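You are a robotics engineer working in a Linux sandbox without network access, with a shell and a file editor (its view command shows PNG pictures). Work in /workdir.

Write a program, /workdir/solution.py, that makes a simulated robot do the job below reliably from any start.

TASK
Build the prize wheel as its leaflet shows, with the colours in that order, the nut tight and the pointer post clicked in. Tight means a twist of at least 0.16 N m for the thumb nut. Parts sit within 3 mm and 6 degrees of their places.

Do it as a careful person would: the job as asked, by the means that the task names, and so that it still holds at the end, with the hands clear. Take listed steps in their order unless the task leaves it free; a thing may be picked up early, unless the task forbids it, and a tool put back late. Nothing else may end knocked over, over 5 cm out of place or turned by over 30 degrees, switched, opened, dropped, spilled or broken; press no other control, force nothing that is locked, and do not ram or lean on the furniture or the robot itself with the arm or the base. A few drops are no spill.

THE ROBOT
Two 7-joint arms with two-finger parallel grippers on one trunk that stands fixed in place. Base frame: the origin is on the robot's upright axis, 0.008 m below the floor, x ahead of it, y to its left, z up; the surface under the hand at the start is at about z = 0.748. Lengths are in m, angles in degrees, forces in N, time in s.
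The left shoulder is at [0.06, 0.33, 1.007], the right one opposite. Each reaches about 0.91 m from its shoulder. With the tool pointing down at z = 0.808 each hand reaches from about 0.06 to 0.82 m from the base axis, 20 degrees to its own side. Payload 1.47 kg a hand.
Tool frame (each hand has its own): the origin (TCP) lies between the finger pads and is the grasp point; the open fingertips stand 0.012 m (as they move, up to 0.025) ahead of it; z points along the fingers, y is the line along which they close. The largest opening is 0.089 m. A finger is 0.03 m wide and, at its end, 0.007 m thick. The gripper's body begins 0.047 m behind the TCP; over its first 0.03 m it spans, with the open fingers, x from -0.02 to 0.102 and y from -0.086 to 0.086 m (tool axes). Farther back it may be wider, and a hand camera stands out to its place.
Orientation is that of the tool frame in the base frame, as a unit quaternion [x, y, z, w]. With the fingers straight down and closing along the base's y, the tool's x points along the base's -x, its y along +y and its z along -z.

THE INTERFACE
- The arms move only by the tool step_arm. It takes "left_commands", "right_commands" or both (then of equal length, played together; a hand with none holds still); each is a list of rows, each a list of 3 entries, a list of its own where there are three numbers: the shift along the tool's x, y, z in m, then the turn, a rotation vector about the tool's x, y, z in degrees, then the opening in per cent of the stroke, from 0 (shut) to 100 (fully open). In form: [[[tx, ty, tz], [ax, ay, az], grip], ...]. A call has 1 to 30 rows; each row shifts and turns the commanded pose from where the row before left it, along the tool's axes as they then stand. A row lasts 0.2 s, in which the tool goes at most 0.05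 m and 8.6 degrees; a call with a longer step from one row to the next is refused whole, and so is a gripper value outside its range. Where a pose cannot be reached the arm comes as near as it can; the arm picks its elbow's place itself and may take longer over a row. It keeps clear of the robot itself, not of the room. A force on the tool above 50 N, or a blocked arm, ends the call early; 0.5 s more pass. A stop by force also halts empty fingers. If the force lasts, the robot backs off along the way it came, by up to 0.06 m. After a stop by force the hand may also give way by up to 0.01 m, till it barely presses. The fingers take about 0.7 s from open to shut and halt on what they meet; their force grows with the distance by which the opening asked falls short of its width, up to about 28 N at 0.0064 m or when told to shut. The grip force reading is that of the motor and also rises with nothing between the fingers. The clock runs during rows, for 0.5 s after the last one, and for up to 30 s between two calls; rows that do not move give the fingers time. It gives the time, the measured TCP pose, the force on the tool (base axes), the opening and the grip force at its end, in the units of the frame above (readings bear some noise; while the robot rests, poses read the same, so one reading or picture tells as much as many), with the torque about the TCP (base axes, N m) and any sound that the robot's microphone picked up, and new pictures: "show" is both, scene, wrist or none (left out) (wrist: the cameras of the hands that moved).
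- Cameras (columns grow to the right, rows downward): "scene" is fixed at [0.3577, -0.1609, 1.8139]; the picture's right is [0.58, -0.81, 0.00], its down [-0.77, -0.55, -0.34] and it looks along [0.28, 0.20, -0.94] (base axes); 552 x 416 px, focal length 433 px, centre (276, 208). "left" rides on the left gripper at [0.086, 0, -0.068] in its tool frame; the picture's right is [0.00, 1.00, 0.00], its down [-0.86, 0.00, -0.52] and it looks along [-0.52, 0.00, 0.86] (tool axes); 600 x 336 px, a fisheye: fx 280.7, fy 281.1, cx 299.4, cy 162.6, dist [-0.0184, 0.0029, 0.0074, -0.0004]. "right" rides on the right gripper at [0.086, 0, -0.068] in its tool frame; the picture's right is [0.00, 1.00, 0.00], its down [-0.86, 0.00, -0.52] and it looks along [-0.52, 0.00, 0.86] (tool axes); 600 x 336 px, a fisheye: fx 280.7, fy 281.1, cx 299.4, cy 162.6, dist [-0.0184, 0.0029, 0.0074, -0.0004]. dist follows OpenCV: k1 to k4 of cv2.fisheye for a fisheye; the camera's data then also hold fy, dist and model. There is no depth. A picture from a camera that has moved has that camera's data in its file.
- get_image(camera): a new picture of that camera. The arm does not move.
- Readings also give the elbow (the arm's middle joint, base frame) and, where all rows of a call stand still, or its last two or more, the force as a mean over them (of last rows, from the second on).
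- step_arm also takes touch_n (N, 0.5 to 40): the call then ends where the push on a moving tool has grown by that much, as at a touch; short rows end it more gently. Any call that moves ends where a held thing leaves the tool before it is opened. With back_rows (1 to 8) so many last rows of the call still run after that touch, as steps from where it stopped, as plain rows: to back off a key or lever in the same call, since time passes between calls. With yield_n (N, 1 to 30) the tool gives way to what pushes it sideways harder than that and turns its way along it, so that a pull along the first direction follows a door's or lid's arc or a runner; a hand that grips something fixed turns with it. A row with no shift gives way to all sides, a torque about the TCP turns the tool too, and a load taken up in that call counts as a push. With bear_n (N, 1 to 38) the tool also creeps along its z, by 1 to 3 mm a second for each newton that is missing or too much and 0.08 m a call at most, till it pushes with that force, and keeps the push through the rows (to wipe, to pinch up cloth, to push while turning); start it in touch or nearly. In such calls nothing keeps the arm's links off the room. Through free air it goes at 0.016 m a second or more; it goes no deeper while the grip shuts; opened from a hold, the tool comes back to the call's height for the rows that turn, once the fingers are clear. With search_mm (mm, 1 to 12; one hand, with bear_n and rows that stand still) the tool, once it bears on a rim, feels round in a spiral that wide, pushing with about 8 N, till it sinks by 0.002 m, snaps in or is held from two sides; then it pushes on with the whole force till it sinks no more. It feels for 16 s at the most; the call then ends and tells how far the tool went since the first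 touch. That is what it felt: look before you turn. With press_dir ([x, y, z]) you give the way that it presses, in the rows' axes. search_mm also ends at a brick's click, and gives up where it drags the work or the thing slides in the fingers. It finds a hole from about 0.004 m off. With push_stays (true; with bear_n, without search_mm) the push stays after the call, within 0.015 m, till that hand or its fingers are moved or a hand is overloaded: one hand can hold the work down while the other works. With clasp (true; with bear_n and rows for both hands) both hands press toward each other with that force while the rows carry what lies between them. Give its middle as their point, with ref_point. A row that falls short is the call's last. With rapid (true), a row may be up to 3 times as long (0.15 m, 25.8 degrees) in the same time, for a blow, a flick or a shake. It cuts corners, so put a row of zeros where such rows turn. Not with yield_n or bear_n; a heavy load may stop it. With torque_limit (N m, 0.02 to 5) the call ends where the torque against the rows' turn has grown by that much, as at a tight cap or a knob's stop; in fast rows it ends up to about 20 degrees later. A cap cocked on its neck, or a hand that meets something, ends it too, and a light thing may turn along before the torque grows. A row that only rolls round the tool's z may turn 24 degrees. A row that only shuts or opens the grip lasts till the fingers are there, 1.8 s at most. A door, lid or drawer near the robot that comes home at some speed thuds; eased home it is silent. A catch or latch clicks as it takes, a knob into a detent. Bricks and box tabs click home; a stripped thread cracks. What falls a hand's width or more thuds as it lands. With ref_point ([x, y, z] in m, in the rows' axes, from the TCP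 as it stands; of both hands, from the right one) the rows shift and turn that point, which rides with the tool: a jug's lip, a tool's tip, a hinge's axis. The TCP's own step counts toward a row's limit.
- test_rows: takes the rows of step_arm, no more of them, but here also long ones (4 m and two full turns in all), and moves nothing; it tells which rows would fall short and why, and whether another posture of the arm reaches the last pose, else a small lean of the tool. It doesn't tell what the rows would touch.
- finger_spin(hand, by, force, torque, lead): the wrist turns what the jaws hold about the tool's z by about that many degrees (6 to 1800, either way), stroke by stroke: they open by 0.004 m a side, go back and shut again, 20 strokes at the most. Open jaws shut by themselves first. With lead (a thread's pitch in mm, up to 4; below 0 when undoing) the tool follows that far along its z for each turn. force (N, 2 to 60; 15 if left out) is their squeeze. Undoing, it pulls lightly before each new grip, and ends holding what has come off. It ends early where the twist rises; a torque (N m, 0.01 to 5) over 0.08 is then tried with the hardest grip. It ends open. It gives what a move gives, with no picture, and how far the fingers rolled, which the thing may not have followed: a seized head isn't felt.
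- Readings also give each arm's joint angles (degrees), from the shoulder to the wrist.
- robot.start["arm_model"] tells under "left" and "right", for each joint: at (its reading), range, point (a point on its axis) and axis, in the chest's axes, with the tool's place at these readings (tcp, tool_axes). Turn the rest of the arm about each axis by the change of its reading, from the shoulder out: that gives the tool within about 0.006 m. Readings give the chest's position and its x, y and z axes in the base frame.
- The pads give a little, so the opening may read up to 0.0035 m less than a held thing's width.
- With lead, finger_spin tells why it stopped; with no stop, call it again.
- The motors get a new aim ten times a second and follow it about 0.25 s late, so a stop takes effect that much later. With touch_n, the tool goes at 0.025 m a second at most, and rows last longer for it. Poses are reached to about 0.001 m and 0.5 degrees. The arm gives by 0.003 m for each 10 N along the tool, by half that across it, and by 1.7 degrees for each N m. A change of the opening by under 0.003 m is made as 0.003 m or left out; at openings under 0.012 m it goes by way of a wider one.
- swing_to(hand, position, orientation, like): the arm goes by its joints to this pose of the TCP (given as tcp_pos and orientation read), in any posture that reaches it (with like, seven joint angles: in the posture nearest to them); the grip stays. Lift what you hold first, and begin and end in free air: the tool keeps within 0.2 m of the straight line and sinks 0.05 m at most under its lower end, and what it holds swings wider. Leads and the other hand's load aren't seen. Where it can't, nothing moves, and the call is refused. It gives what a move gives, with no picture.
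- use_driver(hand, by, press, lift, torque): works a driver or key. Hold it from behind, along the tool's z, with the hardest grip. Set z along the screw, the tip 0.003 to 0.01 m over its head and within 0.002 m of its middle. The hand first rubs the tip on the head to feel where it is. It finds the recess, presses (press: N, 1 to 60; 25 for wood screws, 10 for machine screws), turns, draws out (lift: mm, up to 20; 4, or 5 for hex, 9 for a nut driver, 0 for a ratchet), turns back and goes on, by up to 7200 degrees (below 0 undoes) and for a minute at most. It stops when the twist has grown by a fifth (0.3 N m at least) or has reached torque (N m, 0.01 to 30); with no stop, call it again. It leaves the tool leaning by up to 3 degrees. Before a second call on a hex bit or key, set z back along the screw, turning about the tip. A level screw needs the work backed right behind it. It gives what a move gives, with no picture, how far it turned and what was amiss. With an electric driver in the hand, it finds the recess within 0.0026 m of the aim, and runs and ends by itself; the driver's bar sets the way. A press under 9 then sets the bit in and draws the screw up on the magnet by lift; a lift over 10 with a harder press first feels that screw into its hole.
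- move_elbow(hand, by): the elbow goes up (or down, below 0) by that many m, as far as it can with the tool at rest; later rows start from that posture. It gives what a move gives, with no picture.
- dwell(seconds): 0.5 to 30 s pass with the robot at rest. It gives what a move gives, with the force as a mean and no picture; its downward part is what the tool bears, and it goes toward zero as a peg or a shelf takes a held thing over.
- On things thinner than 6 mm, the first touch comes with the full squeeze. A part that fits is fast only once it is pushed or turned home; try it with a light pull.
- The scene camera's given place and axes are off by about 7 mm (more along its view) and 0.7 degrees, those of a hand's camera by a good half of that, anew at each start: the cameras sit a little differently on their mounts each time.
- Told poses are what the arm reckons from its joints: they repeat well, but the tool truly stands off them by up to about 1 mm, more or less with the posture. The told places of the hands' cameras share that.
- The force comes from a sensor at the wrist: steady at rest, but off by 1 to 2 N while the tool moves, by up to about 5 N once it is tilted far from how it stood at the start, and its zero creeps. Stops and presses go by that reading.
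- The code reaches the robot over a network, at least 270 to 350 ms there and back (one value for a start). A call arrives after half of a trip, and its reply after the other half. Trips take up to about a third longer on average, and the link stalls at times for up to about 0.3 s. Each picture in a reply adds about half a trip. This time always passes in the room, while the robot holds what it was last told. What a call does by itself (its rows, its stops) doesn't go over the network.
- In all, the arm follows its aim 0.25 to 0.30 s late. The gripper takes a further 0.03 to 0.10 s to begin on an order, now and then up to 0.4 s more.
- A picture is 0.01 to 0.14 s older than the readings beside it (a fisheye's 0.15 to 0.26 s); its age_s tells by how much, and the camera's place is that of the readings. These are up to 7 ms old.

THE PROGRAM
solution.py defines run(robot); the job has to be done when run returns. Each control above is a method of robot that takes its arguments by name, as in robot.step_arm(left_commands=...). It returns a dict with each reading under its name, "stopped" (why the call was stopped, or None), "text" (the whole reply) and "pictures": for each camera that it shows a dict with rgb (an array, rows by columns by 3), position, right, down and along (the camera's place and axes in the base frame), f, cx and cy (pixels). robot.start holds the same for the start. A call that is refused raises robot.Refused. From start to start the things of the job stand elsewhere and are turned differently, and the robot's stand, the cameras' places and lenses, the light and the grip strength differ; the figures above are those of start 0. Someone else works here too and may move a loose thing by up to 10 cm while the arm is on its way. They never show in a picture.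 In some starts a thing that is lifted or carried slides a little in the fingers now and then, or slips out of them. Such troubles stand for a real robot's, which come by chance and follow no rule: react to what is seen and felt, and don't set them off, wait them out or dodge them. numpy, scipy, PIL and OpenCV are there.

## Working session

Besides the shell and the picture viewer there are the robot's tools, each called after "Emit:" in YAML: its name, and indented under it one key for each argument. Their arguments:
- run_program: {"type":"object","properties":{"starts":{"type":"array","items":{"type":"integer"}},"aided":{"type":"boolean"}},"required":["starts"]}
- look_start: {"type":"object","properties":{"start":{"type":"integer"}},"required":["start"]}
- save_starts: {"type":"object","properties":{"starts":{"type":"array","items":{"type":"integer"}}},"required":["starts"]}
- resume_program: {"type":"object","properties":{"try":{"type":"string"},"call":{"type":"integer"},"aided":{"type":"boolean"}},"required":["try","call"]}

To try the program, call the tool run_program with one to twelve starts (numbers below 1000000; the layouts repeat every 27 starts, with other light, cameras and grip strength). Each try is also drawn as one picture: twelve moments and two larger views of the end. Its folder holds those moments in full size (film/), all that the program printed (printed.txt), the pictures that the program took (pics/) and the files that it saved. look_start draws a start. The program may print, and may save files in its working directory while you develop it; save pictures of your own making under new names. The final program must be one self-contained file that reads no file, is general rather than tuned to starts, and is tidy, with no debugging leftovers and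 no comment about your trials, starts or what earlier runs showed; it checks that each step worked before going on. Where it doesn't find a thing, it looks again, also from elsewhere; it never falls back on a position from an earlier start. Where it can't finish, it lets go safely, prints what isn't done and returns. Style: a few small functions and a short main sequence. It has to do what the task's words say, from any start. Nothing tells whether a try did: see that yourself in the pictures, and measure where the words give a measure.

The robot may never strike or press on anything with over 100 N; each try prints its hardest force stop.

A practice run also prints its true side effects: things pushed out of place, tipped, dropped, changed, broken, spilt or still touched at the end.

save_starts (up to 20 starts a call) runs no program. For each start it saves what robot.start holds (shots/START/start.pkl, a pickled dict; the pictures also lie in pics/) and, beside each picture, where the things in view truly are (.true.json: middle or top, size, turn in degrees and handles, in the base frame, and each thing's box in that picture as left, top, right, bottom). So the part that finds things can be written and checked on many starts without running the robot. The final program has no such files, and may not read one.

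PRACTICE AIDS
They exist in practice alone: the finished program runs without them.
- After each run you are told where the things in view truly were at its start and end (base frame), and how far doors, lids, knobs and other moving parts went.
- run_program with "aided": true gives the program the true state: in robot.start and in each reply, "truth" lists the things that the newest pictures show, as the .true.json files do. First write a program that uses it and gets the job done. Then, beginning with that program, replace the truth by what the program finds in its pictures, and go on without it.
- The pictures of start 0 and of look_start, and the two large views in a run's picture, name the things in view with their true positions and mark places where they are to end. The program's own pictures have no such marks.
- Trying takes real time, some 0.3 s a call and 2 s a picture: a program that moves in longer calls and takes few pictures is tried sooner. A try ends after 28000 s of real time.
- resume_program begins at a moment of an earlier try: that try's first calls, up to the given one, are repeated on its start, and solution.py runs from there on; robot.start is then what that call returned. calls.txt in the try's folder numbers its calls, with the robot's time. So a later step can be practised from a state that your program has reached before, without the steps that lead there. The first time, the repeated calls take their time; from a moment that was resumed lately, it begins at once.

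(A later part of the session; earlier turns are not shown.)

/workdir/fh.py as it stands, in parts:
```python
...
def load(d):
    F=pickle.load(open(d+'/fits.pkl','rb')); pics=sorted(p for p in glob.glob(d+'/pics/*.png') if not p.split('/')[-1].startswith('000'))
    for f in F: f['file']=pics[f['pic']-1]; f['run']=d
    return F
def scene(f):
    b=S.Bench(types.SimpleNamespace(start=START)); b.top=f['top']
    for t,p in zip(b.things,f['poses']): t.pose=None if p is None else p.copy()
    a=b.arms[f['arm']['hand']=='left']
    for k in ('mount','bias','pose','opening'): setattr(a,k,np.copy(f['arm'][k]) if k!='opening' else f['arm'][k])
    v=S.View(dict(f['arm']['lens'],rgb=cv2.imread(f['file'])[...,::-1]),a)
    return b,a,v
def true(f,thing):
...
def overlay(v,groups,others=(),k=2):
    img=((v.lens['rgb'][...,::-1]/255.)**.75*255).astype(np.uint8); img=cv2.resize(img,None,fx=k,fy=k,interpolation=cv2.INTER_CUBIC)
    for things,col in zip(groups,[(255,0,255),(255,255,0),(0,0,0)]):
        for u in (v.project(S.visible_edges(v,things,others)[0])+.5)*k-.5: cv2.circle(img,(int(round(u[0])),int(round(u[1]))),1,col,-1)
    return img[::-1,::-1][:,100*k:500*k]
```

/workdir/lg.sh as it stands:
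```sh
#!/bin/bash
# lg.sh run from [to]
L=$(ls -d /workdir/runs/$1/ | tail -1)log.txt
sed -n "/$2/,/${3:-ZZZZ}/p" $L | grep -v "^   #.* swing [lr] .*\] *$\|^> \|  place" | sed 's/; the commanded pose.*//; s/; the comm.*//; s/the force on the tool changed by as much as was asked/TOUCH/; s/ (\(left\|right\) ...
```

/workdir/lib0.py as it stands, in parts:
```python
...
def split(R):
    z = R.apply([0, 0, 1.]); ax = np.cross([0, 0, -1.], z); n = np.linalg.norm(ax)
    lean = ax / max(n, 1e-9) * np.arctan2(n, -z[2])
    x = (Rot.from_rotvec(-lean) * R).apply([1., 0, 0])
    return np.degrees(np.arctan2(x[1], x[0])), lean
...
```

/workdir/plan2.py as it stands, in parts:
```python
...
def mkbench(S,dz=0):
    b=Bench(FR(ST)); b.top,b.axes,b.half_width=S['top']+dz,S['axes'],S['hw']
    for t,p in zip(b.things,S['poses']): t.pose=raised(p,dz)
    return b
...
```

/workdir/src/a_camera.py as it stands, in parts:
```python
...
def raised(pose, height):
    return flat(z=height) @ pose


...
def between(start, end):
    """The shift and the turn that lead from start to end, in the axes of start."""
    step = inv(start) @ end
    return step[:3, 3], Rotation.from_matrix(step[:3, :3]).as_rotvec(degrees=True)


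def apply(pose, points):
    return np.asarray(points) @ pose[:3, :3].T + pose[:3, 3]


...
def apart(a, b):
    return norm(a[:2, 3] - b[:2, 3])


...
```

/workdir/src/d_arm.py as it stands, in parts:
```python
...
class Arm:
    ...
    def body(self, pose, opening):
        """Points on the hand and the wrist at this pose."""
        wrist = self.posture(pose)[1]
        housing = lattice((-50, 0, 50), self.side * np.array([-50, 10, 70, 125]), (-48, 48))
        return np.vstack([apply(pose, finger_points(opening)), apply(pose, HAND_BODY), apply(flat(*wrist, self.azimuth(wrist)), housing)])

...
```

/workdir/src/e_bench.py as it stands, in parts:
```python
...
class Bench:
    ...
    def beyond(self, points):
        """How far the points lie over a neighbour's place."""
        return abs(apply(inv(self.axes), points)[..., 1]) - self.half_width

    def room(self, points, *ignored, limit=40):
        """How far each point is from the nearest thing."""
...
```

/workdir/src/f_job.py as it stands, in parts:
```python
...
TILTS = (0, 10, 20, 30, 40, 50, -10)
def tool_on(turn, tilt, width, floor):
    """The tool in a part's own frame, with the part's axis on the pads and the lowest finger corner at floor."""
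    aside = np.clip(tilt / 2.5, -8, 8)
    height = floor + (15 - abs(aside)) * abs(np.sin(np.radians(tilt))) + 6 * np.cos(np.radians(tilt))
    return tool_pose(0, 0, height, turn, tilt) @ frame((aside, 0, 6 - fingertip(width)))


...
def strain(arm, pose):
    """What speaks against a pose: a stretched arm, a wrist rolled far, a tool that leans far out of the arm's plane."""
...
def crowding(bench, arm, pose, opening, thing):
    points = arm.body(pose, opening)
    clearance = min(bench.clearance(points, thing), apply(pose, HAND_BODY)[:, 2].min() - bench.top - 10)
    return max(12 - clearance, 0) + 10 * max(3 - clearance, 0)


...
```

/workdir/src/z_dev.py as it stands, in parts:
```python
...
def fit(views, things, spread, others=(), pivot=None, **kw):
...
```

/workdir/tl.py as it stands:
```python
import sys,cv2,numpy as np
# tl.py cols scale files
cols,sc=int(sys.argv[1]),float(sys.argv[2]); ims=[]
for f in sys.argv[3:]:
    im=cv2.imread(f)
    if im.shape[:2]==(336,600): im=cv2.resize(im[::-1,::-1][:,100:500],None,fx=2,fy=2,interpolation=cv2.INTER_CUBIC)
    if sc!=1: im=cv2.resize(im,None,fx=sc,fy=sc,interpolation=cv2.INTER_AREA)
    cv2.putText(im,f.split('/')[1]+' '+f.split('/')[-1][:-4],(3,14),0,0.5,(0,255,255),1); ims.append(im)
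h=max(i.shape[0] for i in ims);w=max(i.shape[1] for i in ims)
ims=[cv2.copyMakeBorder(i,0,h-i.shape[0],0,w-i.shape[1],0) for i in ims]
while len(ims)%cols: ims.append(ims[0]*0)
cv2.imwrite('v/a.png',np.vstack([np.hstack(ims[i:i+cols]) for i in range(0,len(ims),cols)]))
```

```bash
cd /workdir && W=210 ./lg.sh 022_start16 "> assemble post" "# 352" ; echo; W=180 ./lg.sh 022_start20 "> assemble pointer" "# 348"; grep "# 34[2-4] " runs/022_start20/log.txt | cut -c1-150
```

```text
< best_grasp post 17.8 (left, 0, 40) cpu 0.0
# 335 844.4 l 2 show: wrist [768.6 -45.6 884.1] F [0.1, -0.3, -0.2] Tz 0.03 w 68.4 
 fit post 2 0.7 [-0.1 -1.1 0. ] [ 0. 0. -0.5] at [789.7 -46.7 743.6] 2.2 err [-1.3 -0.7 0.6] 0.2 tilt 0 
 fit post 1 0.56 [-0.1 -0.2 0. ] [ 0. 0. -0.] at [789.6 -47. 743.6] 2.2 err [-1.4 -1. 0.6] 0.2 tilt 0 
< locate post True
# 336 845.9 l 2 [784.1 -45. 881.9] F [0.1, -0.2, 0.0] Tz 0.02 w 31.7 
# 337 850.8 l 20 touch_n: 5 [784.9 -45.4 803.7] F [0.0, 0.2, -0.2] Tz -0.01 w 31.7 
# 338 852.4 l 1 [784.8 -45.6 804. ] F [0.1, 0.2, 0.0] Tz 0.0 w 18.0 
# 339 854.1 l 4 [784.6 -45.3 821.3] F [0.5, -0.2, -0.7] Tz 0.01 w 18.0 
< fetch post foot 17.8 (left, 0, 40) cpu 0.1
# 341 858.5 l 2 show: wrist [770.6 63.8 845.5] F [0.1, 0.4, -1.0] Tz -0.04 w 18.0 
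 fit post 1 0.43 [-3.7 0.7 0. ] [-0. -0. 0.] at [771.8 63.1 785.1] 2.3 err [-5.2 -0.9 17.1] -0.7 tilt 2 
 fit foot 3 0.56 [0.8 1.1 0. ] [0. 0. 0.2] at [651.2 58.9 739.6] 2.5 err [ 0.5 -0. 0.6] 0.5 tilt 0 
# 342 860.2 l 3 [777. 65.5 840.1] F [-2.9, 1.1, 7.6] Tz 0.02 w 18.0 
# 343 861.8 l 15 touch_n: 3 [776.6 65.8 840. ] F [0.2, 0.1, 0.0] Tz -0.01 w 18.0 [row 4: TOUCH
# 344 866.9 l 10 bear_n: 4, search_mm: 3 [774.6 64. 826.8] F [-1.7, -0.1, -1.6] Tz -0.01 w 18.0 [went: [-0.0015, -0.0014, -0.013], row 10: it sank and bears again, or is held from two sides
# 345 868.2 l 12 touch_n: 3 [775.5 63.9 828.4] F [-0.2, -0.3, -0.6] Tz 0.03 w 18.0 [row 2: TOUCH
# 346 885.8 l 10 bear_n: 4, search_mm: 4 [769.5 63.9 824.2] F [5.7, -2.9, 3.3] Tz -0.19 w 18.0 [went: [-0.0052, 0.0002, -0.0017]]
# 347 887.2 l 11 touch_n: 3 [769.5 63.9 824.3] F [0.7, 0.1, 1.7] Tz -0.01 w 18.0 [row 3: TOUCH
# 348 904.6 l 10 bear_n: 4, search_mm: 5 [770.2 61.7 823.6] F [2.1, 4.7, 5.4] Tz -0.03 w 18.0 [went: [0.0006, -0.0021, -0.0006]]
! TROUBLE slide_on left the post does not go on
# 349 906.3 l 16 touch_n: 7 [769.5 61.7 823.8] F [1.0, -0.3, 0.5] Tz -0.01 w 18.0 [row 4: TOUCH
# 350 907.5 l 1 [769.4 61.8 823.6] F [0.2, -0.5, -0.2] Tz 0.04 w 29.9 
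! TROUBLE lift_clear left a part is stuck
# 351 908.9 l 1 [769.5 61.8 823.8] F [0.1, -0.6, -0.3] Tz 0.05 w 42.0 
# 352 910.9 l 5 [769.1 61.4 884.3] F [0.7, -0.3, 0.0] Tz 0.04 w 42.0 

< best_grasp pointer inf None cpu 0.0
< best_grasp pointer 110.4 (right, 24, 40) cpu 0.2
# 344 868.5 r 2 show: wrist [ 792.4 -259.4 843.7] F [0.4, -0.6, -0.9] Tz 0.0 w 74.1 
 fit pointer 1 0.77 [0.9 0.1 0. ] [0. 0. 0.3] at [ 805.1 -276.6 733.3] -77.7 err [-0.6 0.6 0.3] 0.3 tilt 0 
< locate pointer True
# 345 871.6 r 4 [ 801.5 -270.7 786.9] F [0.7, -0.5, -0.8] Tz -0.04 w 38.0 
# 346 873.5 r 6 touch_n: 5 [ 801.3 -271.1 777.2] F [0.2, -0.8, -1.3] Tz 0.01 w 38.0 [row 5: TOUCH
! TROUBLE take_hold pointer the fingers met something above the pointer
# 347 874.8 r 1 [ 801.7 -271.3 777.7] F [0.5, -0.6, -1.0] Tz -0.01 w 49.9 
# 348 876.5 r 4 [ 801.4 -270.9 837.8] F [0.6, -0.4, -0.9] Tz -0.03 w 49.9 
   # 342 864.9 swing r   [ 791.5 -260.2  932.8] F [0.4, -0.2, -1.1] Tz -0.02 w 88.9 [ 30  48 -26  66 -21  54  78] 
   # 343 867.0 swing r   [ 792.2 -259.   843.4] F [0.5, -0.6, -0.8] Tz -0.02 w 88.9 [ 30  55 -26  69 -22  45  84] 
   # 344 868.5 step_ r 2 {'show': 'wrist'} [ 792.4 -259.4  843.7] F [0.4, -0.6, -0.9] Tz 0.0 w 74.1  
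```

```bash
cd /workdir && for d in runs/022_start{16,26,15,25}; do echo $d; grep -B3 "TROUBLE.*slipped" $d/log.txt | grep -v "^>\|^<\|^--" | sed 's/; the commanded pose.*//' | tr -s ' ' | cut -c1-175; done; W=200 ./lg.sh 022_start15 "TROUBLE.*bearing slipped" "> assemble disc" | grep -v "fit foot"
```

```text
runs/022_start16
 # 163 373.8 step_ l 9 {'touch_n': 5} [460.6 109.5 773. ] F [-0.1, 0.0, 0.1] Tz 0.02 w 26.4 
 # 164 375.1 step_ l 1 [460.6 109.5 773.2] F [-0.2, 0.0, 0.1] Tz 0.02 w 12.1 
 # 165 377.1 step_ l 4 [460.9 109.4 790.4] F [-0.2, 0.3, -0.2] Tz 0.02 w 0.0 ['stopped in row 4 (left hand): the held thing left the tool
! TROUBLE fetch blue wedge disc the blue wedge slipped out
runs/022_start26
 # 181 423.6 step_ l 9 {'touch_n': 5} [608.7 175.4 776.6] F [-0.7, -0.2, -0.1] Tz -0.01 w 26.0 
 # 182 425.2 step_ l 1 [608.9 175.3 776.9] F [-0.8, -0.2, 0.2] Tz -0.01 w 12.0 
 # 183 427.1 step_ l 4 [608.6 175.3 795.2] F [-0.2, -0.4, 0.3] Tz -0.01 w 0.0 ['stopped in row 4 (left hand): the held thing left the tool
! TROUBLE fetch red wedge disc the red wedge slipped out
runs/022_start15
 # 80 213.2 swing l [683.5 82.5 798.7] F [0.2, 0.6, -1.0] Tz -0.01 w 39.9 [ 20 50 1 69 -1 59 -37] 
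 # 81 214.7 swing l [632.6 -3.5 836.8] F [0.0, 0.3, -0.2] Tz -0.01 w 0.0 [ 28 46 2 71 -3 62 -28] ['stopped (left hand): the held thing left the tool
! TROUBLE bring foot the bearing slipped out
 # 273 592.5 swing l [481.4 290.9 792.1] F [0.3, -0.7, -0.1] Tz 0.01 w 11.7 [ 20 11 -11 134 -10 39 -54] 
 # 274 594.1 swing l [490.6 181.7 800. ] F [0.5, -0.2, 0.0] Tz 0.0 w 11.7 [ 28 18 -7 122 -3 48 -26] 
 # 275 595.7 swing l [501.3 98.2 836.9] F [-0.7, -1.4, 0.7] Tz -0.04 w 0.0 [ 28 21 0 109 -1 58 -5] ['stopped (left hand): the held thing left the tool
! TROUBLE bring disc the yellow wedge slipped out
 # 336 711.6 swing l [629.3 208.5 794.6] F [0.7, -0.7, 0.3] Tz 0.01 w 0.0 [ -3 27 14 117 15 19 -50] ['stopped (left hand): the held thing left the tool
! TROUBLE bring disc the green wedge slipped out
runs/022_start25
 # 191 440.6 swing r [621. 66.9 831.2] F [0.1, 0.5, -1.0] Tz 0.0 w 12.0 [34 53 1 59 -1 67 7] 
 # 192 443.1 swing r [566. -46.1 853.1] F [0.1, 0.5, -0.4] Tz 0.0 w 0.0 [28 27 1 98 0 53 1] ['stopped (right hand): the held thing left the tool
! TROUBLE bring disc the red wedge slipped out
! TROUBLE bring foot the bearing slipped out
# 82 215.9 l 1 [632.7 -3.4 836.7] F [0.2, 0.0, 0.1] Tz 0.0 w 12.0 
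# 83 217.8 l 5 [632.5 -3.2 897. ] F [0.0, 0.3, -0.6] Tz -0.01 w 12.0 
# 84 219.4 l 1 [632.5 -3. 896.9] F [-0.1, -0.1, -0.2] Tz -0.01 w 88.8 
# 91 232.4 r 2 show: wrist [557.3 -97.4 930. ] F [0.0, -0.2, 0.3] Tz 0.02 w 88.5 
# 93 238.6 r 2 show: wrist [608.5 -19.1 930.4] F [0.0, -0.1, -0.3] Tz 0.01 w 88.5 
 fit bearing 1 0.69 [-0.9 0.4 0. ] [0. 0. 0.] at [631.1 -11.6 730.6] 0.0 err [-0.9 0.4 1.6] 0.0 tilt 24 
 fit bearing 1 0.64 [-0.6 0.2 0. ] [0. 0. 0.] at [631.4 -11.8 736.6] 0.0 err [-0.6 0.2 7.6] 0.0 tilt 24 
 fit bearing 1 0.36 [-4. -3.1 0. ] [0. 0. 0.] at [632. -11.1 762.6] 0.0 err [ 0. 0.9 33.6] 0.0 tilt 24 
< best_grasp bearing 19.3 (right, 60, 20) cpu 1.6
# 95 244.2 r 2 show: wrist [627.7 -17.9 843.1] F [-0.3, 0.1, -0.1] Tz -0.01 w 88.5 
 fit bearing 1 0.54 [0.5 1.6 0. ] [0. 0. 0.] at [631.7 -11.9 730.6] 0.0 err [-0.3 0.1 1.6] 0.0 tilt 24 
< locate bearing True
# 96 246.3 r 5 [632.9 -10.9 778.1] F [0.1, 0.2, 0.1] Tz 0.02 w 53.7 
# 97 248.1 r 5 touch_n: 5 [632.3 -10.7 759.3] F [-0.1, -0.2, -0.2] Tz 0.02 w 53.7 
# 98 249.6 r 1 [632.2 -10.6 759.7] F [-0.1, -0.1, -0.2] Tz 0.02 w 38.7 
# 99 251.2 r 4 [632.1 -10.6 777.4] F [0.0, -0.2, -0.8] Tz 0.0 w 38.7 
< fetch bearing foot 19.3 (right, 60, 20) cpu 1.6
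# 101 254.0 r 2 show: wrist [584.5 -82.9 851.7] F [0.1, -0.2, -1.2] Tz 0.03 w 38.7 
 fit bearing 1 0.41 [-3.5 -0.4 0. ] [0. 0. 0.] at [582.5 -87.4 822.6] -0.3 err [-1.5 -3.4 1.6] 0.0 tilt 24 
# 102 255.8 r 3 [586.8 -80.7 838.4] F [0.1, 0.2, -0.5] Tz 0.0 w 38.7 
# 103 258.7 r 30 touch_n: 3 [586.4 -80.2 819.5] F [-0.2, -0.2, 0.0] Tz 0.02 w 38.7 [row 11: TOUCH
# 104 264.2 r 10 bear_n: 4, search_mm: 3 [586.6 -80.4 815.8] F [2.1, 1.8, 0.0] Tz 0.02 w 36.9 [went: [0.0009, 0.0015, -0.0011], row 10: it sank and bears again, or is held from two sides
# 105 265.7 r 23 touch_n: 3 [586.7 -80.4 815.8] F [0.6, 0.5, 0.5] Tz 0.02 w 36.9 [row 3: TOUCH
# 106 270.4 r 10 bear_n: 4, search_mm: 4 [586.8 -80.3 815.8] F [0.6, 0.7, -0.1] Tz 0.01 w 36.9 [went: [0.0001, 0.0, 0.0], row 10: it sank and bears again, or is held from two sides
# 107 271.8 r 23 touch_n: 3 [586.8 -80.3 815.8] F [0.3, 0.1, 0.1] Tz 0.01 w 36.9 [row 3: TOUCH
# 108 277.6 r 10 bear_n: 4, search_mm: 5 [586.8 -80.3 815.8] F [0.2, 0.0, 0.1] Tz 0.01 w 36.9 [went: [0.0, 0.0, 0.0], row 10: it sank and bears again, or is held from two sides
# 109 280.0 r 8 touch_n: 7 [586.7 -80.6 844.5] F [-0.2, 0.1, -0.8] Tz -0.01 w 36.9 
# 113 286.8 r 12 touch_n: 3 [471.9 -5.4 758.4] F [-0.2, -0.1, 0.3] Tz 0.01 w 36.9 [row 11: TOUCH
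# 114 288.0 r 1 [471.9 -5.4 758.4] F [0.0, -0.1, 0.2] Tz 0.01 w 49.2 
# 115 289.7 r 4 [472.1 -5.7 803.6] F [0.1, 0.0, -0.2] Tz 0.01 w 49.2 
# 116 291.2 r 1 [472.1 -5.5 803.5] F [0.0, 0.1, -0.1] Tz 0.0 w 88.8 
# 118 295.8 r 2 show: wrist [557. -97.9 930.3] F [-0.2, -0.1, -0.2] Tz 0.01 w 88.8 
# 120 302.0 r 2 show: wrist [446.4 -28.7 930.2] F [-0.1, 0.1, -0.1] Tz 0.0 w 88.8 
 fit bearing 1 0.89 [ 0.1 -0.6 0. ] [0. 0. 0.] at [468.1 -10.6 730.6] 0.0 err [ 0.1 -0.6 0.6] -0.0 tilt 0 
< best_grasp bearing 2.9 (right, 30, 0) cpu 0.6
# 122 306.3 r 2 show: wrist [467.8 -10.6 841.3] F [0.0, 0.1, -0.1] Tz 0.01 w 88.8 
 fit bearing 1 0.79 [-0.3 0.1 0. ] [0. 0. 0.] at [467.9 -10.4 730.6] 0.0 err [-0.1 -0.4 0.6] -0.0 tilt 0 
< locate bearing True
# 123 308.4 r 5 [468. -10.2 773.5] F [0.0, 0.2, -0.3] Tz 0.02 w 54.0 
# 124 310.2 r 5 touch_n: 5 [468.1 -10. 755.8] F [0.1, 0.0, 0.0] Tz 0.0 w 54.0 
# 125 312.2 r 1 [468.1 -10. 756. ] F [-0.1, -0.1, -0.1] Tz 0.0 w 39.3 
# 126 313.8 r 4 [467.5 -10.5 773.7] F [0.1, 0.3, -1.0] Tz 0.0 w 39.3 
< fetch bearing foot 2.9 (right, 30, 0) cpu 0.7
# 130 318.6 r 2 show: wrist [584.3 -84.6 848. ] F [0.3, 0.4, -0.7] Tz 0.0 w 39.3 
 fit bearing 1 0.74 [ 0.4 -0.2 -0. ] [-0. 0. 0.] at [584.6 -85. 822.6] -0.5 err [-0.4 0. 0.6] -0.0 tilt 0 
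# 131 320.3 r 3 [584.4 -84.6 834.9] F [0.2, 0.0, -0.6] Tz 0.02 w 39.3 
# 132 323.6 r 30 touch_n: 3 [584.6 -83.9 813.8] F [0.0, 0.2, 0.0] Tz 0.01 w 39.3 [row 12: TOUCH
# 133 331.8 r 10 bear_n: 4, search_mm: 3 [584.1 -84.1 771.9] F [-0.3, 0.0, 0.6] Tz 0.01 w 39.3 [went: [-0.0007, 0.0, -0.0419], row 10: it sank and bears again, or is held from two sides
# 134 333.0 r 1 [584.2 -84.1 771.9] F [0.2, 0.2, 0.2] Tz 0.0 w 51.6 
# 135 334.7 r 4 [584.5 -84. 802.1] F [-0.1, 0.4, -0.3] Tz 0.0 w 51.6 
# 136 336.2 r 3 [584.1 -84.3 856.5] F [0.2, -0.1, -0.2] Tz 0.0 w 88.5 
# 137 337.4 r 2 show: wrist [584.3 -84.3 856.7] F [0.1, -0.2, -0.1] Tz -0.01 w 88.5 
 fit bearing 1 0.81 [-0.1 0.5 0. ] [0. 0. 0.] at [584.4 -84.1 746.6] -0.7 err [ 0.4 -0.1 0.6] 0.0 tilt 0 
```

```bash
cd /workdir && ls runs/022_start20/state* | tail -1; cat > t_g.py <<'E'
from plan2 import *
import plan2
S=pickle.load(open(sorted(glob.glob(f'runs/{sys.argv[1]}/state_*.pkl'))[-1],'rb')); b=mkbench(S); th=b.pointer
print(th.pose[:3,3], b.beyond(th.pose[:3,3]), b.half_width)
a=b.arms[0]; R=[]
for turn,width,floor,dr in th.shape.grips:
    for tilt in TILTS:
        p=th.pose@tool_on(turn,tilt,width,floor); s=strain(a,p)
        if s<np.inf:
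            pts=a.body(p,width+14); nb=np.maximum(45-b.beyond(pts),pts[:,2]-b.top-170)
            R.append((s+crowding(b,a,p,width+14,th)+dr,turn,tilt,s,b.room(pts,th).min(),nb.min(),*(apply(inv(p),pts[nb.argmin()]))))
print(np.array(sorted(R)[:12]))
E
python t_g.py 022_start20; python tl.py 2 1 runs/022_start20/pics/344_right.png $(ls runs/022_start20/pics/*right.png | sed -n 4p)
```

```text
runs/022_start20/state_336.pkl
[ 805.4 -277.2  733.3] -5.023475677042825 404.330725422599
[[ 90.4  24.   40.    6.5  -0.5   3.  104.   20.  -47. ]
 [105.3  24.   50.    9.7  -1.6  19.8  15.   26.   24.1]
 [114.   12.   40.   13.   -3.7   2.2 104.   20.  -47. ]
 [164.6  66.   30.    0.2  24.2  -6.5  20.   60.  -47. ]
 [183.1  78.   30.    0.   26.3  -9.8  20.   60.  -47. ]
 [185.4  78.   20.    0.   25.9 -10.   20.   60.  -47. ]
 [185.6  12.   50.   16.2  -9.9  22.4 104.   20.  -47. ]
 [190.1  78.   10.    3.2  19.6 -10.2  20.   60.  -47. ]
 [195.4  66.   20.    0.2  17.3  -9.3  20.   60.  -47. ]
 [220.   66.   10.    4.1  11.4 -11.2  20.   60.  -47. ]
 [226.3  90.   10.    3.5  24.5 -15.1 -20.   60.  -77. ]
 [233.6  24.   30.    2.8  -0.9 -13.9 104.   20.  -47. ]][ WARN:0@0.006] global loadsave.cpp:275 findDecoder imread_('runs/022_start20/pics/344_right.png'): can't open/read file: check file path/integrity
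Traceback (most recent call last):
  File "/workdir/tl.py", line 6, in <module>
    if im.shape[:2]==(336,600): im=cv2.resize(im[::-1,::-1][:,100:500],None,fx=2,fy=2,interpolation=cv2.INTER_CUBIC)
       ^^^^^^^^
AttributeError: 'NoneType' object has no attribute 'shape'
```

View /workdir/v/a.png

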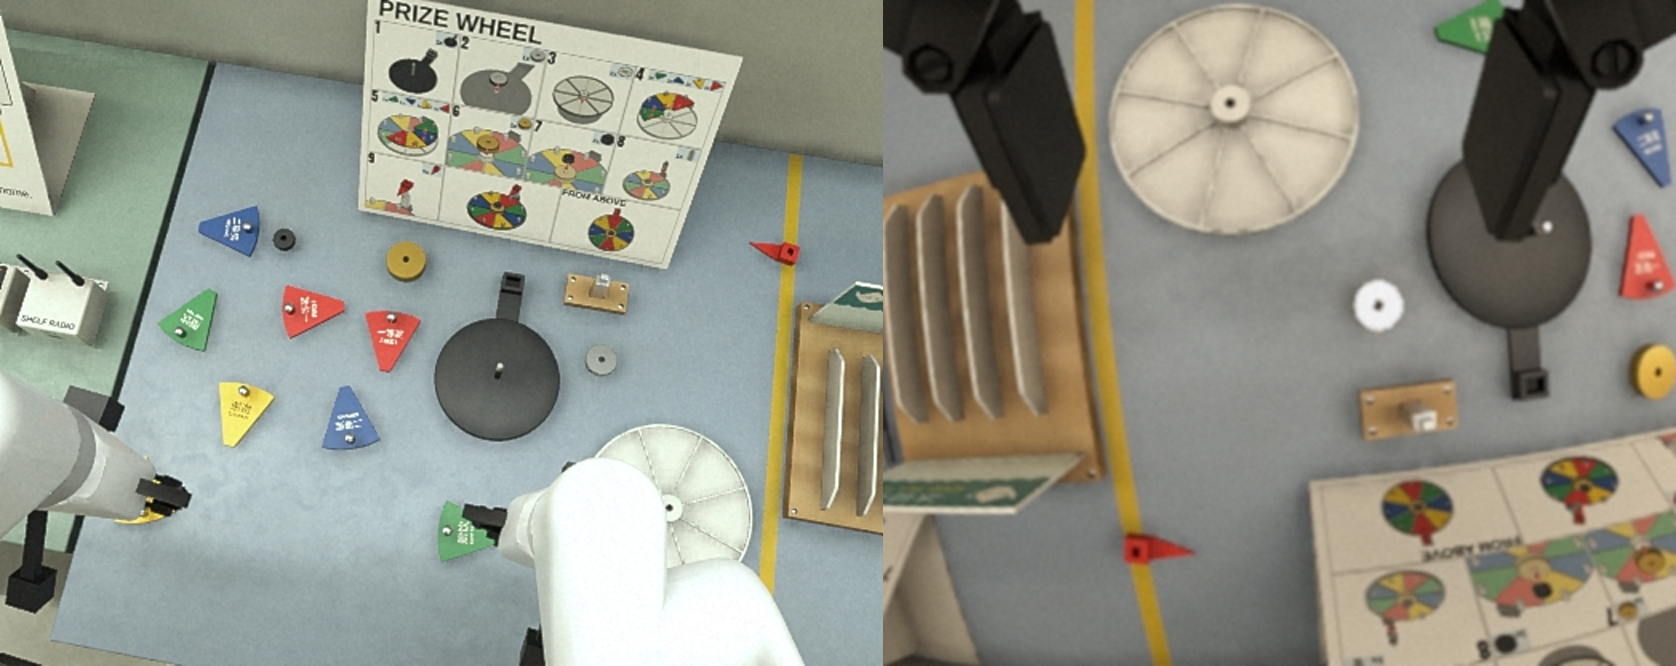

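```bash
cd /workdir && ls runs/022_start20/film/ | tr '\n' ' '; python - <<'E'
import cv2,glob,numpy as np
a=cv2.imread('runs/022_start20/fit_344.jpg'); p=sorted(glob.glob('runs/022_start20/pics/*right.png'))
b=cv2.imread(p[3])[::-1,::-1]; b=cv2.resize(b[:,100:500],None,fx=2,fy=2,interpolation=cv2.INTER_CUBIC)
cv2.imwrite('v/a.png',np.hstack([a,b]))
E
python - <<'E'
import json,glob
seen={}
for f in glob.glob('/workdir/shots/20/**/*.true.json',recursive=True):
    d=json.load(open(f)); d=d if isinstance(d,list) else d.get('things',d)
    for t in d: seen[(t['name'],str(t.get('centre')))]=t
import pickle
for r in pickle.load(open('/workdir/runs/022_start20/fits.pkl','rb')):
    for t in r['truth']: seen[(t['name'],str(t.get('centre')))]=t
for t in seen.values():
    c=t.get('centre') or t.get('top')
    if c and c[1]<-0.25 and 'pointer' not in t['name']: print({k:v for k,v in t.items() if k not in('box','handles')})
E
```

```text
00_0s.png 01_35s.png 02_97s.png 03_123s.png 04_195s.png 05_272s.png 06_380s.png 07_527s.png 08_783s.png 09_919s.png 10_1074s.png 11_1197s.png {'name': 'lane divider', 'centre': [0.608, -0.356, 0.765], 'size': [0.004, 0.2, 0.056], 'yaw': -88.0, 'tilt': 0, 'foot_top_z': [0.737, 0.793]}
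{'name': 'lane divider', 'centre': [0.611, -0.485, 0.765], 'size': [0.004, 0.2, 0.056], 'yaw': -88.0, 'tilt': 0, 'foot_top_z': [0.737, 0.793]}
{'name': 'header board', 'centre': [0.747, -0.416, 0.814], 'size': [0.19, 0.004, 0.155], 'yaw': -88.0, 'tilt': 0, 'foot_top_z': [0.737, 0.892]}
```

View /workdir/v/a.png

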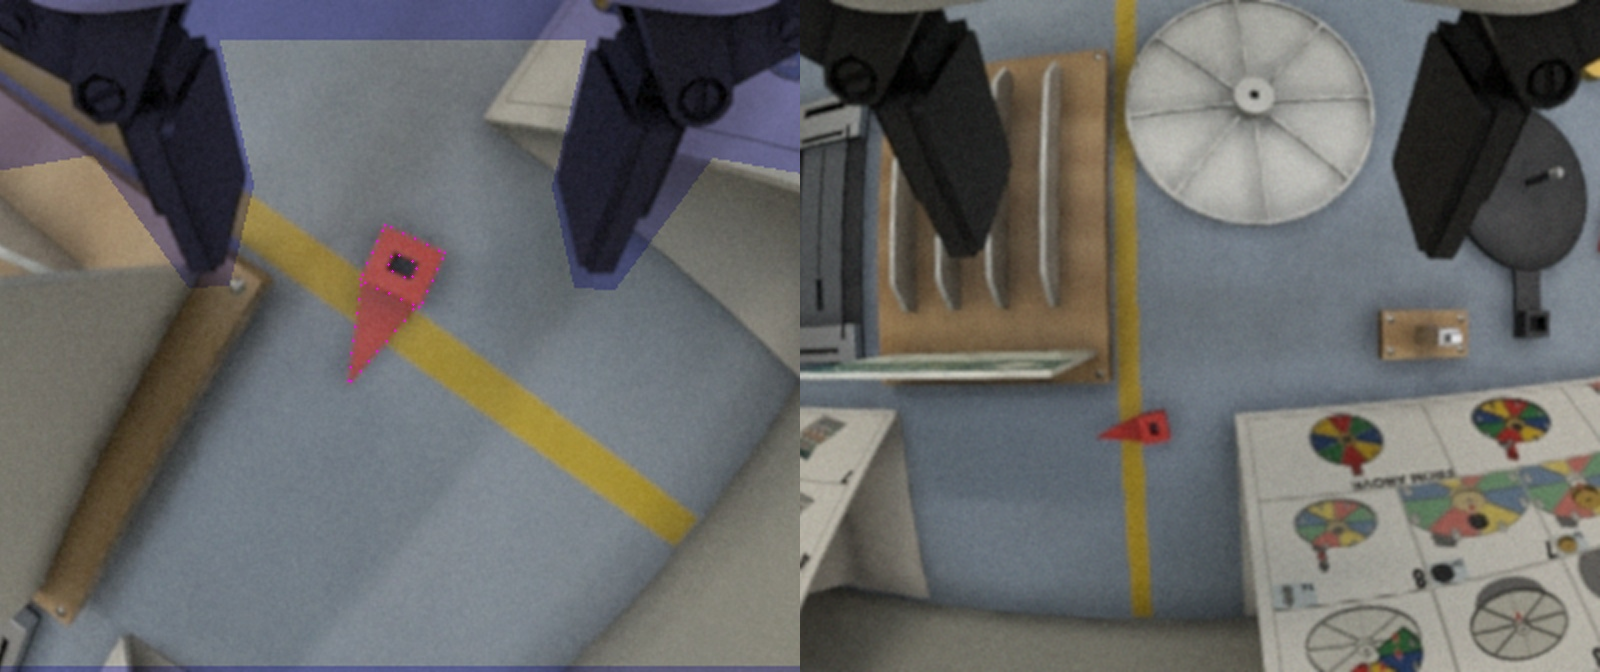

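```bash
cd /workdir && grep -h "heard" runs/02*/log.txt | sed 's/.*\(heard[^"'"'"']*\).*/\1/' | sort | uniq -c; for r in 021_start10 022_start14; do W=120 ./lg.sh $r "> click_in" "> check_seat"; done; cat fh.py | head -50; cat t_hold.py
```

```text
     19 heard: snap
# 349 863.2 r 14 touch_n: 3 [744.2 -97.9 818.2] F [0.7, 0.4, 0.1] Tz 0.0 w 18.0 [row 13: TOUCH
# 350 866.1 r 10 bear_n: 20, yield_n: 1.5 [744.1 -97.8 817.8] F [0.1, 0.4, 18.4] Tz -0.01 w 18.0 
# 352 870.2 r 10 bear_n: 32, yield_n: 1.5 [743.9 -98.3 815.8] F [-2.2, -0.9, 29.9] Tz -0.05 w 18.0 [heard: snap]
# 351 872.7 r 15 touch_n: 3 [ 771.8 -162.7 804.3] F [0.1, 0.5, 0.8] Tz -0.01 w 18.0 [row 15: TOUCH
# 352 875.6 r 10 bear_n: 20, yield_n: 1.5 [ 771.8 -162.3 804. ] F [-0.3, 0.7, 18.5] Tz -0.02 w 18.0 
# 354 879.5 r 10 bear_n: 32, yield_n: 1.5 [ 771.4 -162.5 802.1] F [-1.0, -0.1, 29.8] Tz -0.01 w 18.0 [heard: snap]
import pickle,glob,sys,numpy as np,cv2,types
from numpy.linalg import inv
np.set_printoptions(suppress=True,precision=2,linewidth=200)
def core():
    S=types.ModuleType('S'); exec(''.join(open(f).read() for f in sorted(glob.glob('/workdir/src/[a-y]_*.py'))),S.__dict__); return S
S=core()
START=pickle.load(open('/workdir/shots/0/start.pkl','rb'))
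def load(d):
    F=pickle.load(open(d+'/fits.pkl','rb')); pics=sorted(p for p in glob.glob(d+'/pics/*.png') if not p.split('/')[-1].startswith('000'))
    for f in F: f['file']=pics[f['pic']-1]; f['run']=d
    return F
def scene(f):
    b=S.Bench(types.SimpleNamespace(start=START)); b.top=f['top']
    for t,p in zip(b.things,f['poses']): t.pose=None if p is None else p.copy()
    a=b.arms[f['arm']['hand']=='left']
    for k in ('mount','bias','pose','opening'): setattr(a,k,np.copy(f['arm'][k]) if k!='opening' else f['arm'][k])
    v=S.View(dict(f['arm']['lens'],rgb=cv2.imread(f['file'])[...,::-1]),a)
    return b,a,v
def true(f,thing):
    best=None; flat=S.flat
    for t in f['truth']:
        n=t['name']
        if not all(w in n for w in thing.name.split()) or (thing.name=='pointer' and 'post' in n): continue
        c=np.array(t['centre'])*1000; p=flat(c[0],c[1],t['foot_top_z'][0]*1000,t['yaw']+90)
        p=p@(flat(-30.3) if 'foot' in n else flat(28.8) if 'wedge' in n else flat(yaw=180)@flat(-20.3) if n=='red pointer' else flat())
        if best is None or S.apart(p,thing.pose)<best[0]: best=S.apart(p,thing.pose),p,t
    return best and best[1:]
def overlay(v,groups,others=(),k=2):
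    img=((v.lens['rgb'][...,::-1]/255.)**.75*255).astype(np.uint8); img=cv2.resize(img,None,fx=k,fy=k,interpolation=cv2.INTER_CUBIC)
    for things,col in zip(groups,[(255,0,255),(255,255,0),(0,0,0)]):
        for u in (v.project(S.visible_edges(v,things,others)[0])+.5)*k-.5: cv2.circle(img,(int(round(u[0])),int(round(u[1]))),1,col,-1)
    return img[::-1,::-1][:,100*k:500*k]
from fh import *
import collections
R=collections.defaultdict(list)
for d in sorted(glob.glob(f'runs/{sys.argv[1]}*')):
    for f in load(d):
        if f['pivot'] is None: continue
        b,a,v=scene(f); t=b.things[f['things'][0]]; p0=t.pose; pv=f['pivot']; y=8*(t.shape.period>0); tr=true(f,t)
        row=[]
        for sp in((3,2,0,0,0,y),(4,2,4,0,6,y)):
            t.pose=p0; q=S.fit([v],[t],sp,pivot=pv); sh,tu=S.between(pv,t.pose@inv(p0)@pv); row+=[q,*sh[:2]] if not sp[2] else [q,*sh,*tu[1:]]
        if not tr: continue
        row+=[tr[0][2,3]-p0[2,3],tr[1]['tilt']]
        if tr[1]['tilt']>1 or abs(row[-2])>2: print(d[5:],f['n'],t.name,np.array(row).round(1).tolist(),round(row[3]-row[0],2))
        else: R[t.name.split()[-1]].append(row+[row[3]-row[0]])
for k,A in R.items():
    A=np.array(A); print(k,len(A)); print(' ',A.mean(0)); print(' ',A.std(0)); print(' ',np.r_[A[:,0].min(),abs(A).max(0)[1:]])
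```

```bash
cd /workdir && sed -i 's/for sp in((3,2,0,0,0,y),(4,2,4,0,6,y))/for sp in((4,2,0,0,0,y),(6,2,18 if t is b.post else 6,0,10,y))/; s/y=8\*(t.shape.period>0)/y=8*(t.shape in(S.DISC,S.WEDGE))/' t_hold.py && python t_hold.py 02 2>&1 | cut -c1-150
```

```text
020_start3 243 yellow wedge [0.6, 1.0, 0.5, 0.7, 0.4, 0.3, 0.2, 2.1, -0.1, -3.3, 2.0] 0.14
Traceback (most recent call last):
  File "/workdir/t_hold.py", line 5, in <module>
    for f in load(d):
             ~~~~^^^
  File "/workdir/fh.py", line 10, in load
    for f in F: f['file']=pics[f['pic']-1]; f['run']=d
             ^
TypeError: 'NoneType' object is not iterable
```

```bash
cd /workdir && sed -i "s/F=pickle.load(open(d+'\/fits.pkl','rb'));/F=pickle.load(open(d+'\/fits.pkl','rb')) or [];/" fh.py && python t_hold.py 02 2>&1 | cut -c1-150
```

```text
020_start3 243 yellow wedge [0.6, 1.0, 0.5, 0.7, 0.4, 0.3, 0.2, 2.1, -0.1, -3.3, 2.0] 0.14
021_start18 239 yellow wedge [0.6, 2.0, -0.0, 0.7, 1.4, -0.2, -0.0, 1.7, 0.1, -2.1, 2.0] 0.1
021_start18 258 blue wedge [0.5, 0.6, 0.2, 0.6, -0.8, 0.5, -0.6, 11.7, -2.3, -5.2, 3.0] 0.15
021_start19 98 disc [0.7, -0.1, -0.3, 0.7, -0.1, -0.3, -0.2, 0.1, 0.3, -2.0, 0.0] 0.04
022_start15 101 bearing [0.4, -3.5, -0.4, 0.7, -2.2, -0.3, 6.9, 20.0, 0.0, -1.6, 24.0] 0.32
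022_start15 163 disc [0.3, 5.1, -0.2, 0.7, 0.4, -0.4, -5.3, 0.0, -0.2, -5.8, 0.0] 0.43
022_start16 119 disc [0.5, -0.1, 0.1, 0.7, 0.1, 0.0, -0.6, 0.4, -7.4, -2.0, 0.0] 0.22
022_start16 341 post [0.4, -3.7, 0.7, 0.6, 1.9, 0.9, -7.2, -3.8, -0.0, -17.1, 2.0] 0.21
022_start25 399 pointer [0.4, 0.6, -0.1, 0.4, -0.2, -0.1, -0.9, -0.6, -0.0, -2.7, 2.0] 0.07
bearing 21
  [ 0.62 -0.69 -0.03  0.69 -2.16  0.03 -1.56  1.4   0.   -0.29  0.    0.07]
  [0.07 0.54 0.51 0.07 1.   0.48 0.83 2.47 0.   0.5  0.   0.07]
  [0.51 2.12 1.1  0.86 4.09 0.91 2.41 7.89 0.   1.71 0.   0.19]
disc 18
  [ 0.61 -0.05  0.14  0.72 -0.02  0.1   0.34  0.16 -0.05 -0.46  0.    0.11]
  [0.12 0.33 0.41 0.02 0.37 0.41 0.31 0.13 0.26 0.58 0.   0.11]
  [0.4  0.6  0.84 0.75 0.65 0.83 0.87 0.39 0.44 1.51 0.   0.33]
wedge 165
  [ 0.62 -0.16 -0.04  0.71 -0.16 -0.02  0.21  2.3  -0.06 -0.41  0.01  0.09]
  [0.11 0.62 0.45 0.1  1.03 0.47 1.68 3.87 0.75 0.47 0.11 0.06]
  [ 0.37  1.63  1.33  0.95  4.26  1.62  7.91 19.04  4.87  1.58  1.    0.27]
cover 21
  [ 0.37 -0.15 -0.35  0.44 -1.17 -0.07 -1.19  0.69 -0.   -0.28  0.    0.07]
  [0.09 0.32 0.5  0.09 0.77 0.54 0.98 1.72 0.   0.46 0.   0.03]
  [0.27 0.89 1.15 0.67 2.24 1.14 2.49 3.15 0.   1.3  0.   0.15]
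nut 21
  [ 0.58 -0.25 -0.    0.61  0.81  0.01  0.83 -1.28  0.   -0.09  0.1   0.03]
  [0.06 0.55 0.4  0.07 0.82 0.39 0.49 0.57 0.   0.4  0.29 0.02]
  [0.47 1.25 0.97 0.8  2.69 0.99 1.6  2.01 0.   1.01 1.   0.08]
post 19
  [ 0.66 -0.15 -0.01  0.71 -0.08  0.03 -1.1  -0.88 -0.   -0.29  0.58  0.05]
  [0.06 0.41 0.48 0.05 0.53 0.45 1.19 0.4  0.   0.47 0.49 0.04]
  [0.53 0.96 1.32 0.78 1.35 1.02 3.22 1.78 0.   1.11 1.   0.14]
pointer 17
  [ 0.33 -0.55 -0.11  0.42 -0.34 -0.05  0.88  6.34 -0.   -0.29  0.12  0.09]
  [0.1  0.39 0.68 0.08 1.3  0.81 2.54 7.51 0.   0.51 0.32 0.04]
  [ 0.17  1.25  1.26  0.53  3.4   1.74  9.17 22.87  0.    1.71  1.    0.16]
```

```bash
cd /workdir && cat > t_hold2.py <<'E'
from fh import *
import collections
R=collections.defaultdict(list)
for d in sorted(glob.glob(f'runs/{sys.argv[1]}*')):
    for f in load(d):
        if f['pivot'] is None: continue
        b,a,v=scene(f); t=b.things[f['things'][0]]; p0=t.pose; pv=f['pivot']; y=8*(t.shape in(S.DISC,S.WEDGE)); tr=true(f,t)
        if not tr: continue
        row=[]
        for dz in range(0,int(t.shape.height-t.shape.grips[0][2]-2),3):
            t.pose=S.raised(p0,-dz); q=S.fit([v],[t],(4,2,0,0,0,y),pivot=pv); row.append((q,dz,S.apart(t.pose,tr[0])))
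        best=max(row); dz=p0[2,3]-tr[0][2,3]
        if dz>2 or best[0]>row[0][0]+.06: print(d[5:],f['n'],t.name,round(dz,1),tr[1]['tilt'],np.array(row[0]),np.array(best))
        else: R[t.name.split()[-1]].append(max(row[1:])[0]-row[0][0])
for k,A in R.items(): print(k,len(A),np.percentile(A,[50,90,100]))
E
python t_hold2.py 02
```

```text
020_start3 82 bearing -0.3 0 [0.62 0.   1.61] [0.68 3.   3.56]
020_start3 243 yellow wedge 3.3 2 [0.6  0.   0.63] [0.6  0.   0.63]
020_start9 82 bearing 0.8 0 [0.56 0.   0.74] [0.64 3.   2.58]
021_start18 239 yellow wedge 2.1 2 [0.59 0.   1.2 ] [0.59 0.   1.2 ]
021_start18 258 blue wedge 5.2 3 [0.46 0.   1.14] [0.51 3.   1.94]
021_start19 98 disc 2.0 0 [0.66 0.   1.17] [0.66 0.   1.17]
021_start22 78 bearing 0.1 0 [0.54 0.   1.03] [0.69 3.   3.49]
022_start15 163 disc 5.8 0 [0.3  0.   5.19] [0.46 6.   0.21]
022_start16 100 bearing -0.1 0 [0.51 0.   1.18] [0.62 3.   2.92]
022_start16 119 disc 2.0 0 [0.52 0.   0.65] [0.52 0.   0.65]
022_start16 341 post 17.1 2 [0.43 0.   5.28] [ 0.53 27.    0.82]
022_start25 86 bearing 0.1 0 [0.59 0.   1.38] [0.72 3.   2.04]
022_start25 399 pointer 2.7 2 [0.35 0.   1.16] [0.41 3.   2.97]
bearing 17 [-0.1   0.    0.02]
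disc 18 [-0.33 -0.09 -0.07]
wedge 165 [-0.07 -0.02  0.01]
cover 21 [-0.07 -0.    0.05]
nut 21 [-0.22 -0.17 -0.17]
post 19 [-0.1  -0.03 -0.01]
pointer 17 [-0.06  0.    0.02]
```

```bash
cd /workdir && python - <<'E'
from fh import *
f=[f for f in load('runs/022_start16') if f['n']==341][0]
b,a,v=scene(f); t=b.post; p0=t.pose; pv=f['pivot']; ims=[]
for dz in range(0,31,3):
    t.pose=S.raised(p0,-dz); q=S.fit([v],[t],(4,2,0,0,0,0),pivot=pv); s0=(t.pose-p0)[:3,3]
    if dz in (18,27): ims.append(overlay(v,[[t]],k=4)[250:850,500:1100])
    t.pose=S.raised(p0,-dz); q2=S.fit([v],[t],(4,2,4,0,4,0),pivot=pv)
    print(dz,round(q,2),s0,round(q2,2),*S.between(pv,t.pose@inv(p0)@pv))
ims.append(overlay(v,[],k=4)[250:850,500:1100]); cv2.imwrite('v/a.png',np.hstack(ims)); print(true(f,t)[1])
E
```

```text
0 0.43 [-3.72  0.58 -0.01] 0.46 [-2.46  0.77 -0.91] [ 0.   -1.38  0.  ]
3 0.44 [-4.21  0.65 -3.01] 0.59 [ 1.92  0.86 -4.81] [ 0.   -3.31 -0.  ]
6 0.48 [ 1.63 -0.27 -6.  ] 0.72 [  1.51   0.86 -14.74] [ 0.   -1.85 -0.  ]
9 0.48 [ 0.89  0.93 -9.  ] 0.73 [  1.5    0.87 -15.09] [ 0.  -1.9 -0. ]
12 0.46 [  0.99   0.93 -12.  ] 0.73 [  1.48   0.89 -15.83] [ 0.   -1.99 -0.  ]
15 0.48 [  1.     0.98 -15.  ] 0.73 [  1.48   0.9  -16.06] [ 0.   -2.01 -0.  ]
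18 0.5 [  0.95   1.04 -18.  ] 0.72 [  1.46   0.91 -16.83] [-0.  -2.1 -0. ]
21 0.53 [  0.88   1.08 -21.  ] 0.7 [  1.44   0.94 -17.5 ] [-0.   -2.17 -0.  ]
24 0.52 [  0.82   1.08 -24.  ] 0.68 [  1.43   0.95 -18.03] [ 0.   -2.23  0.  ]
27 0.53 [  0.74   1.09 -27.  ] 0.67 [  1.39   0.98 -19.39] [ 0.   -2.38  0.  ]
30 0.51 [  0.66   1.09 -30.  ] 0.46 [  0.48   1.06 -31.5 ] [-0.    1.02  0.  ]
{'name': 'pointer post', 'centre': [0.777, 0.064, 0.803], 'size': [0.018, 0.013, 0.069], 'yaw': -87.0, 'tilt': 2, 'foot_top_z': [0.768, 0.838]}
```

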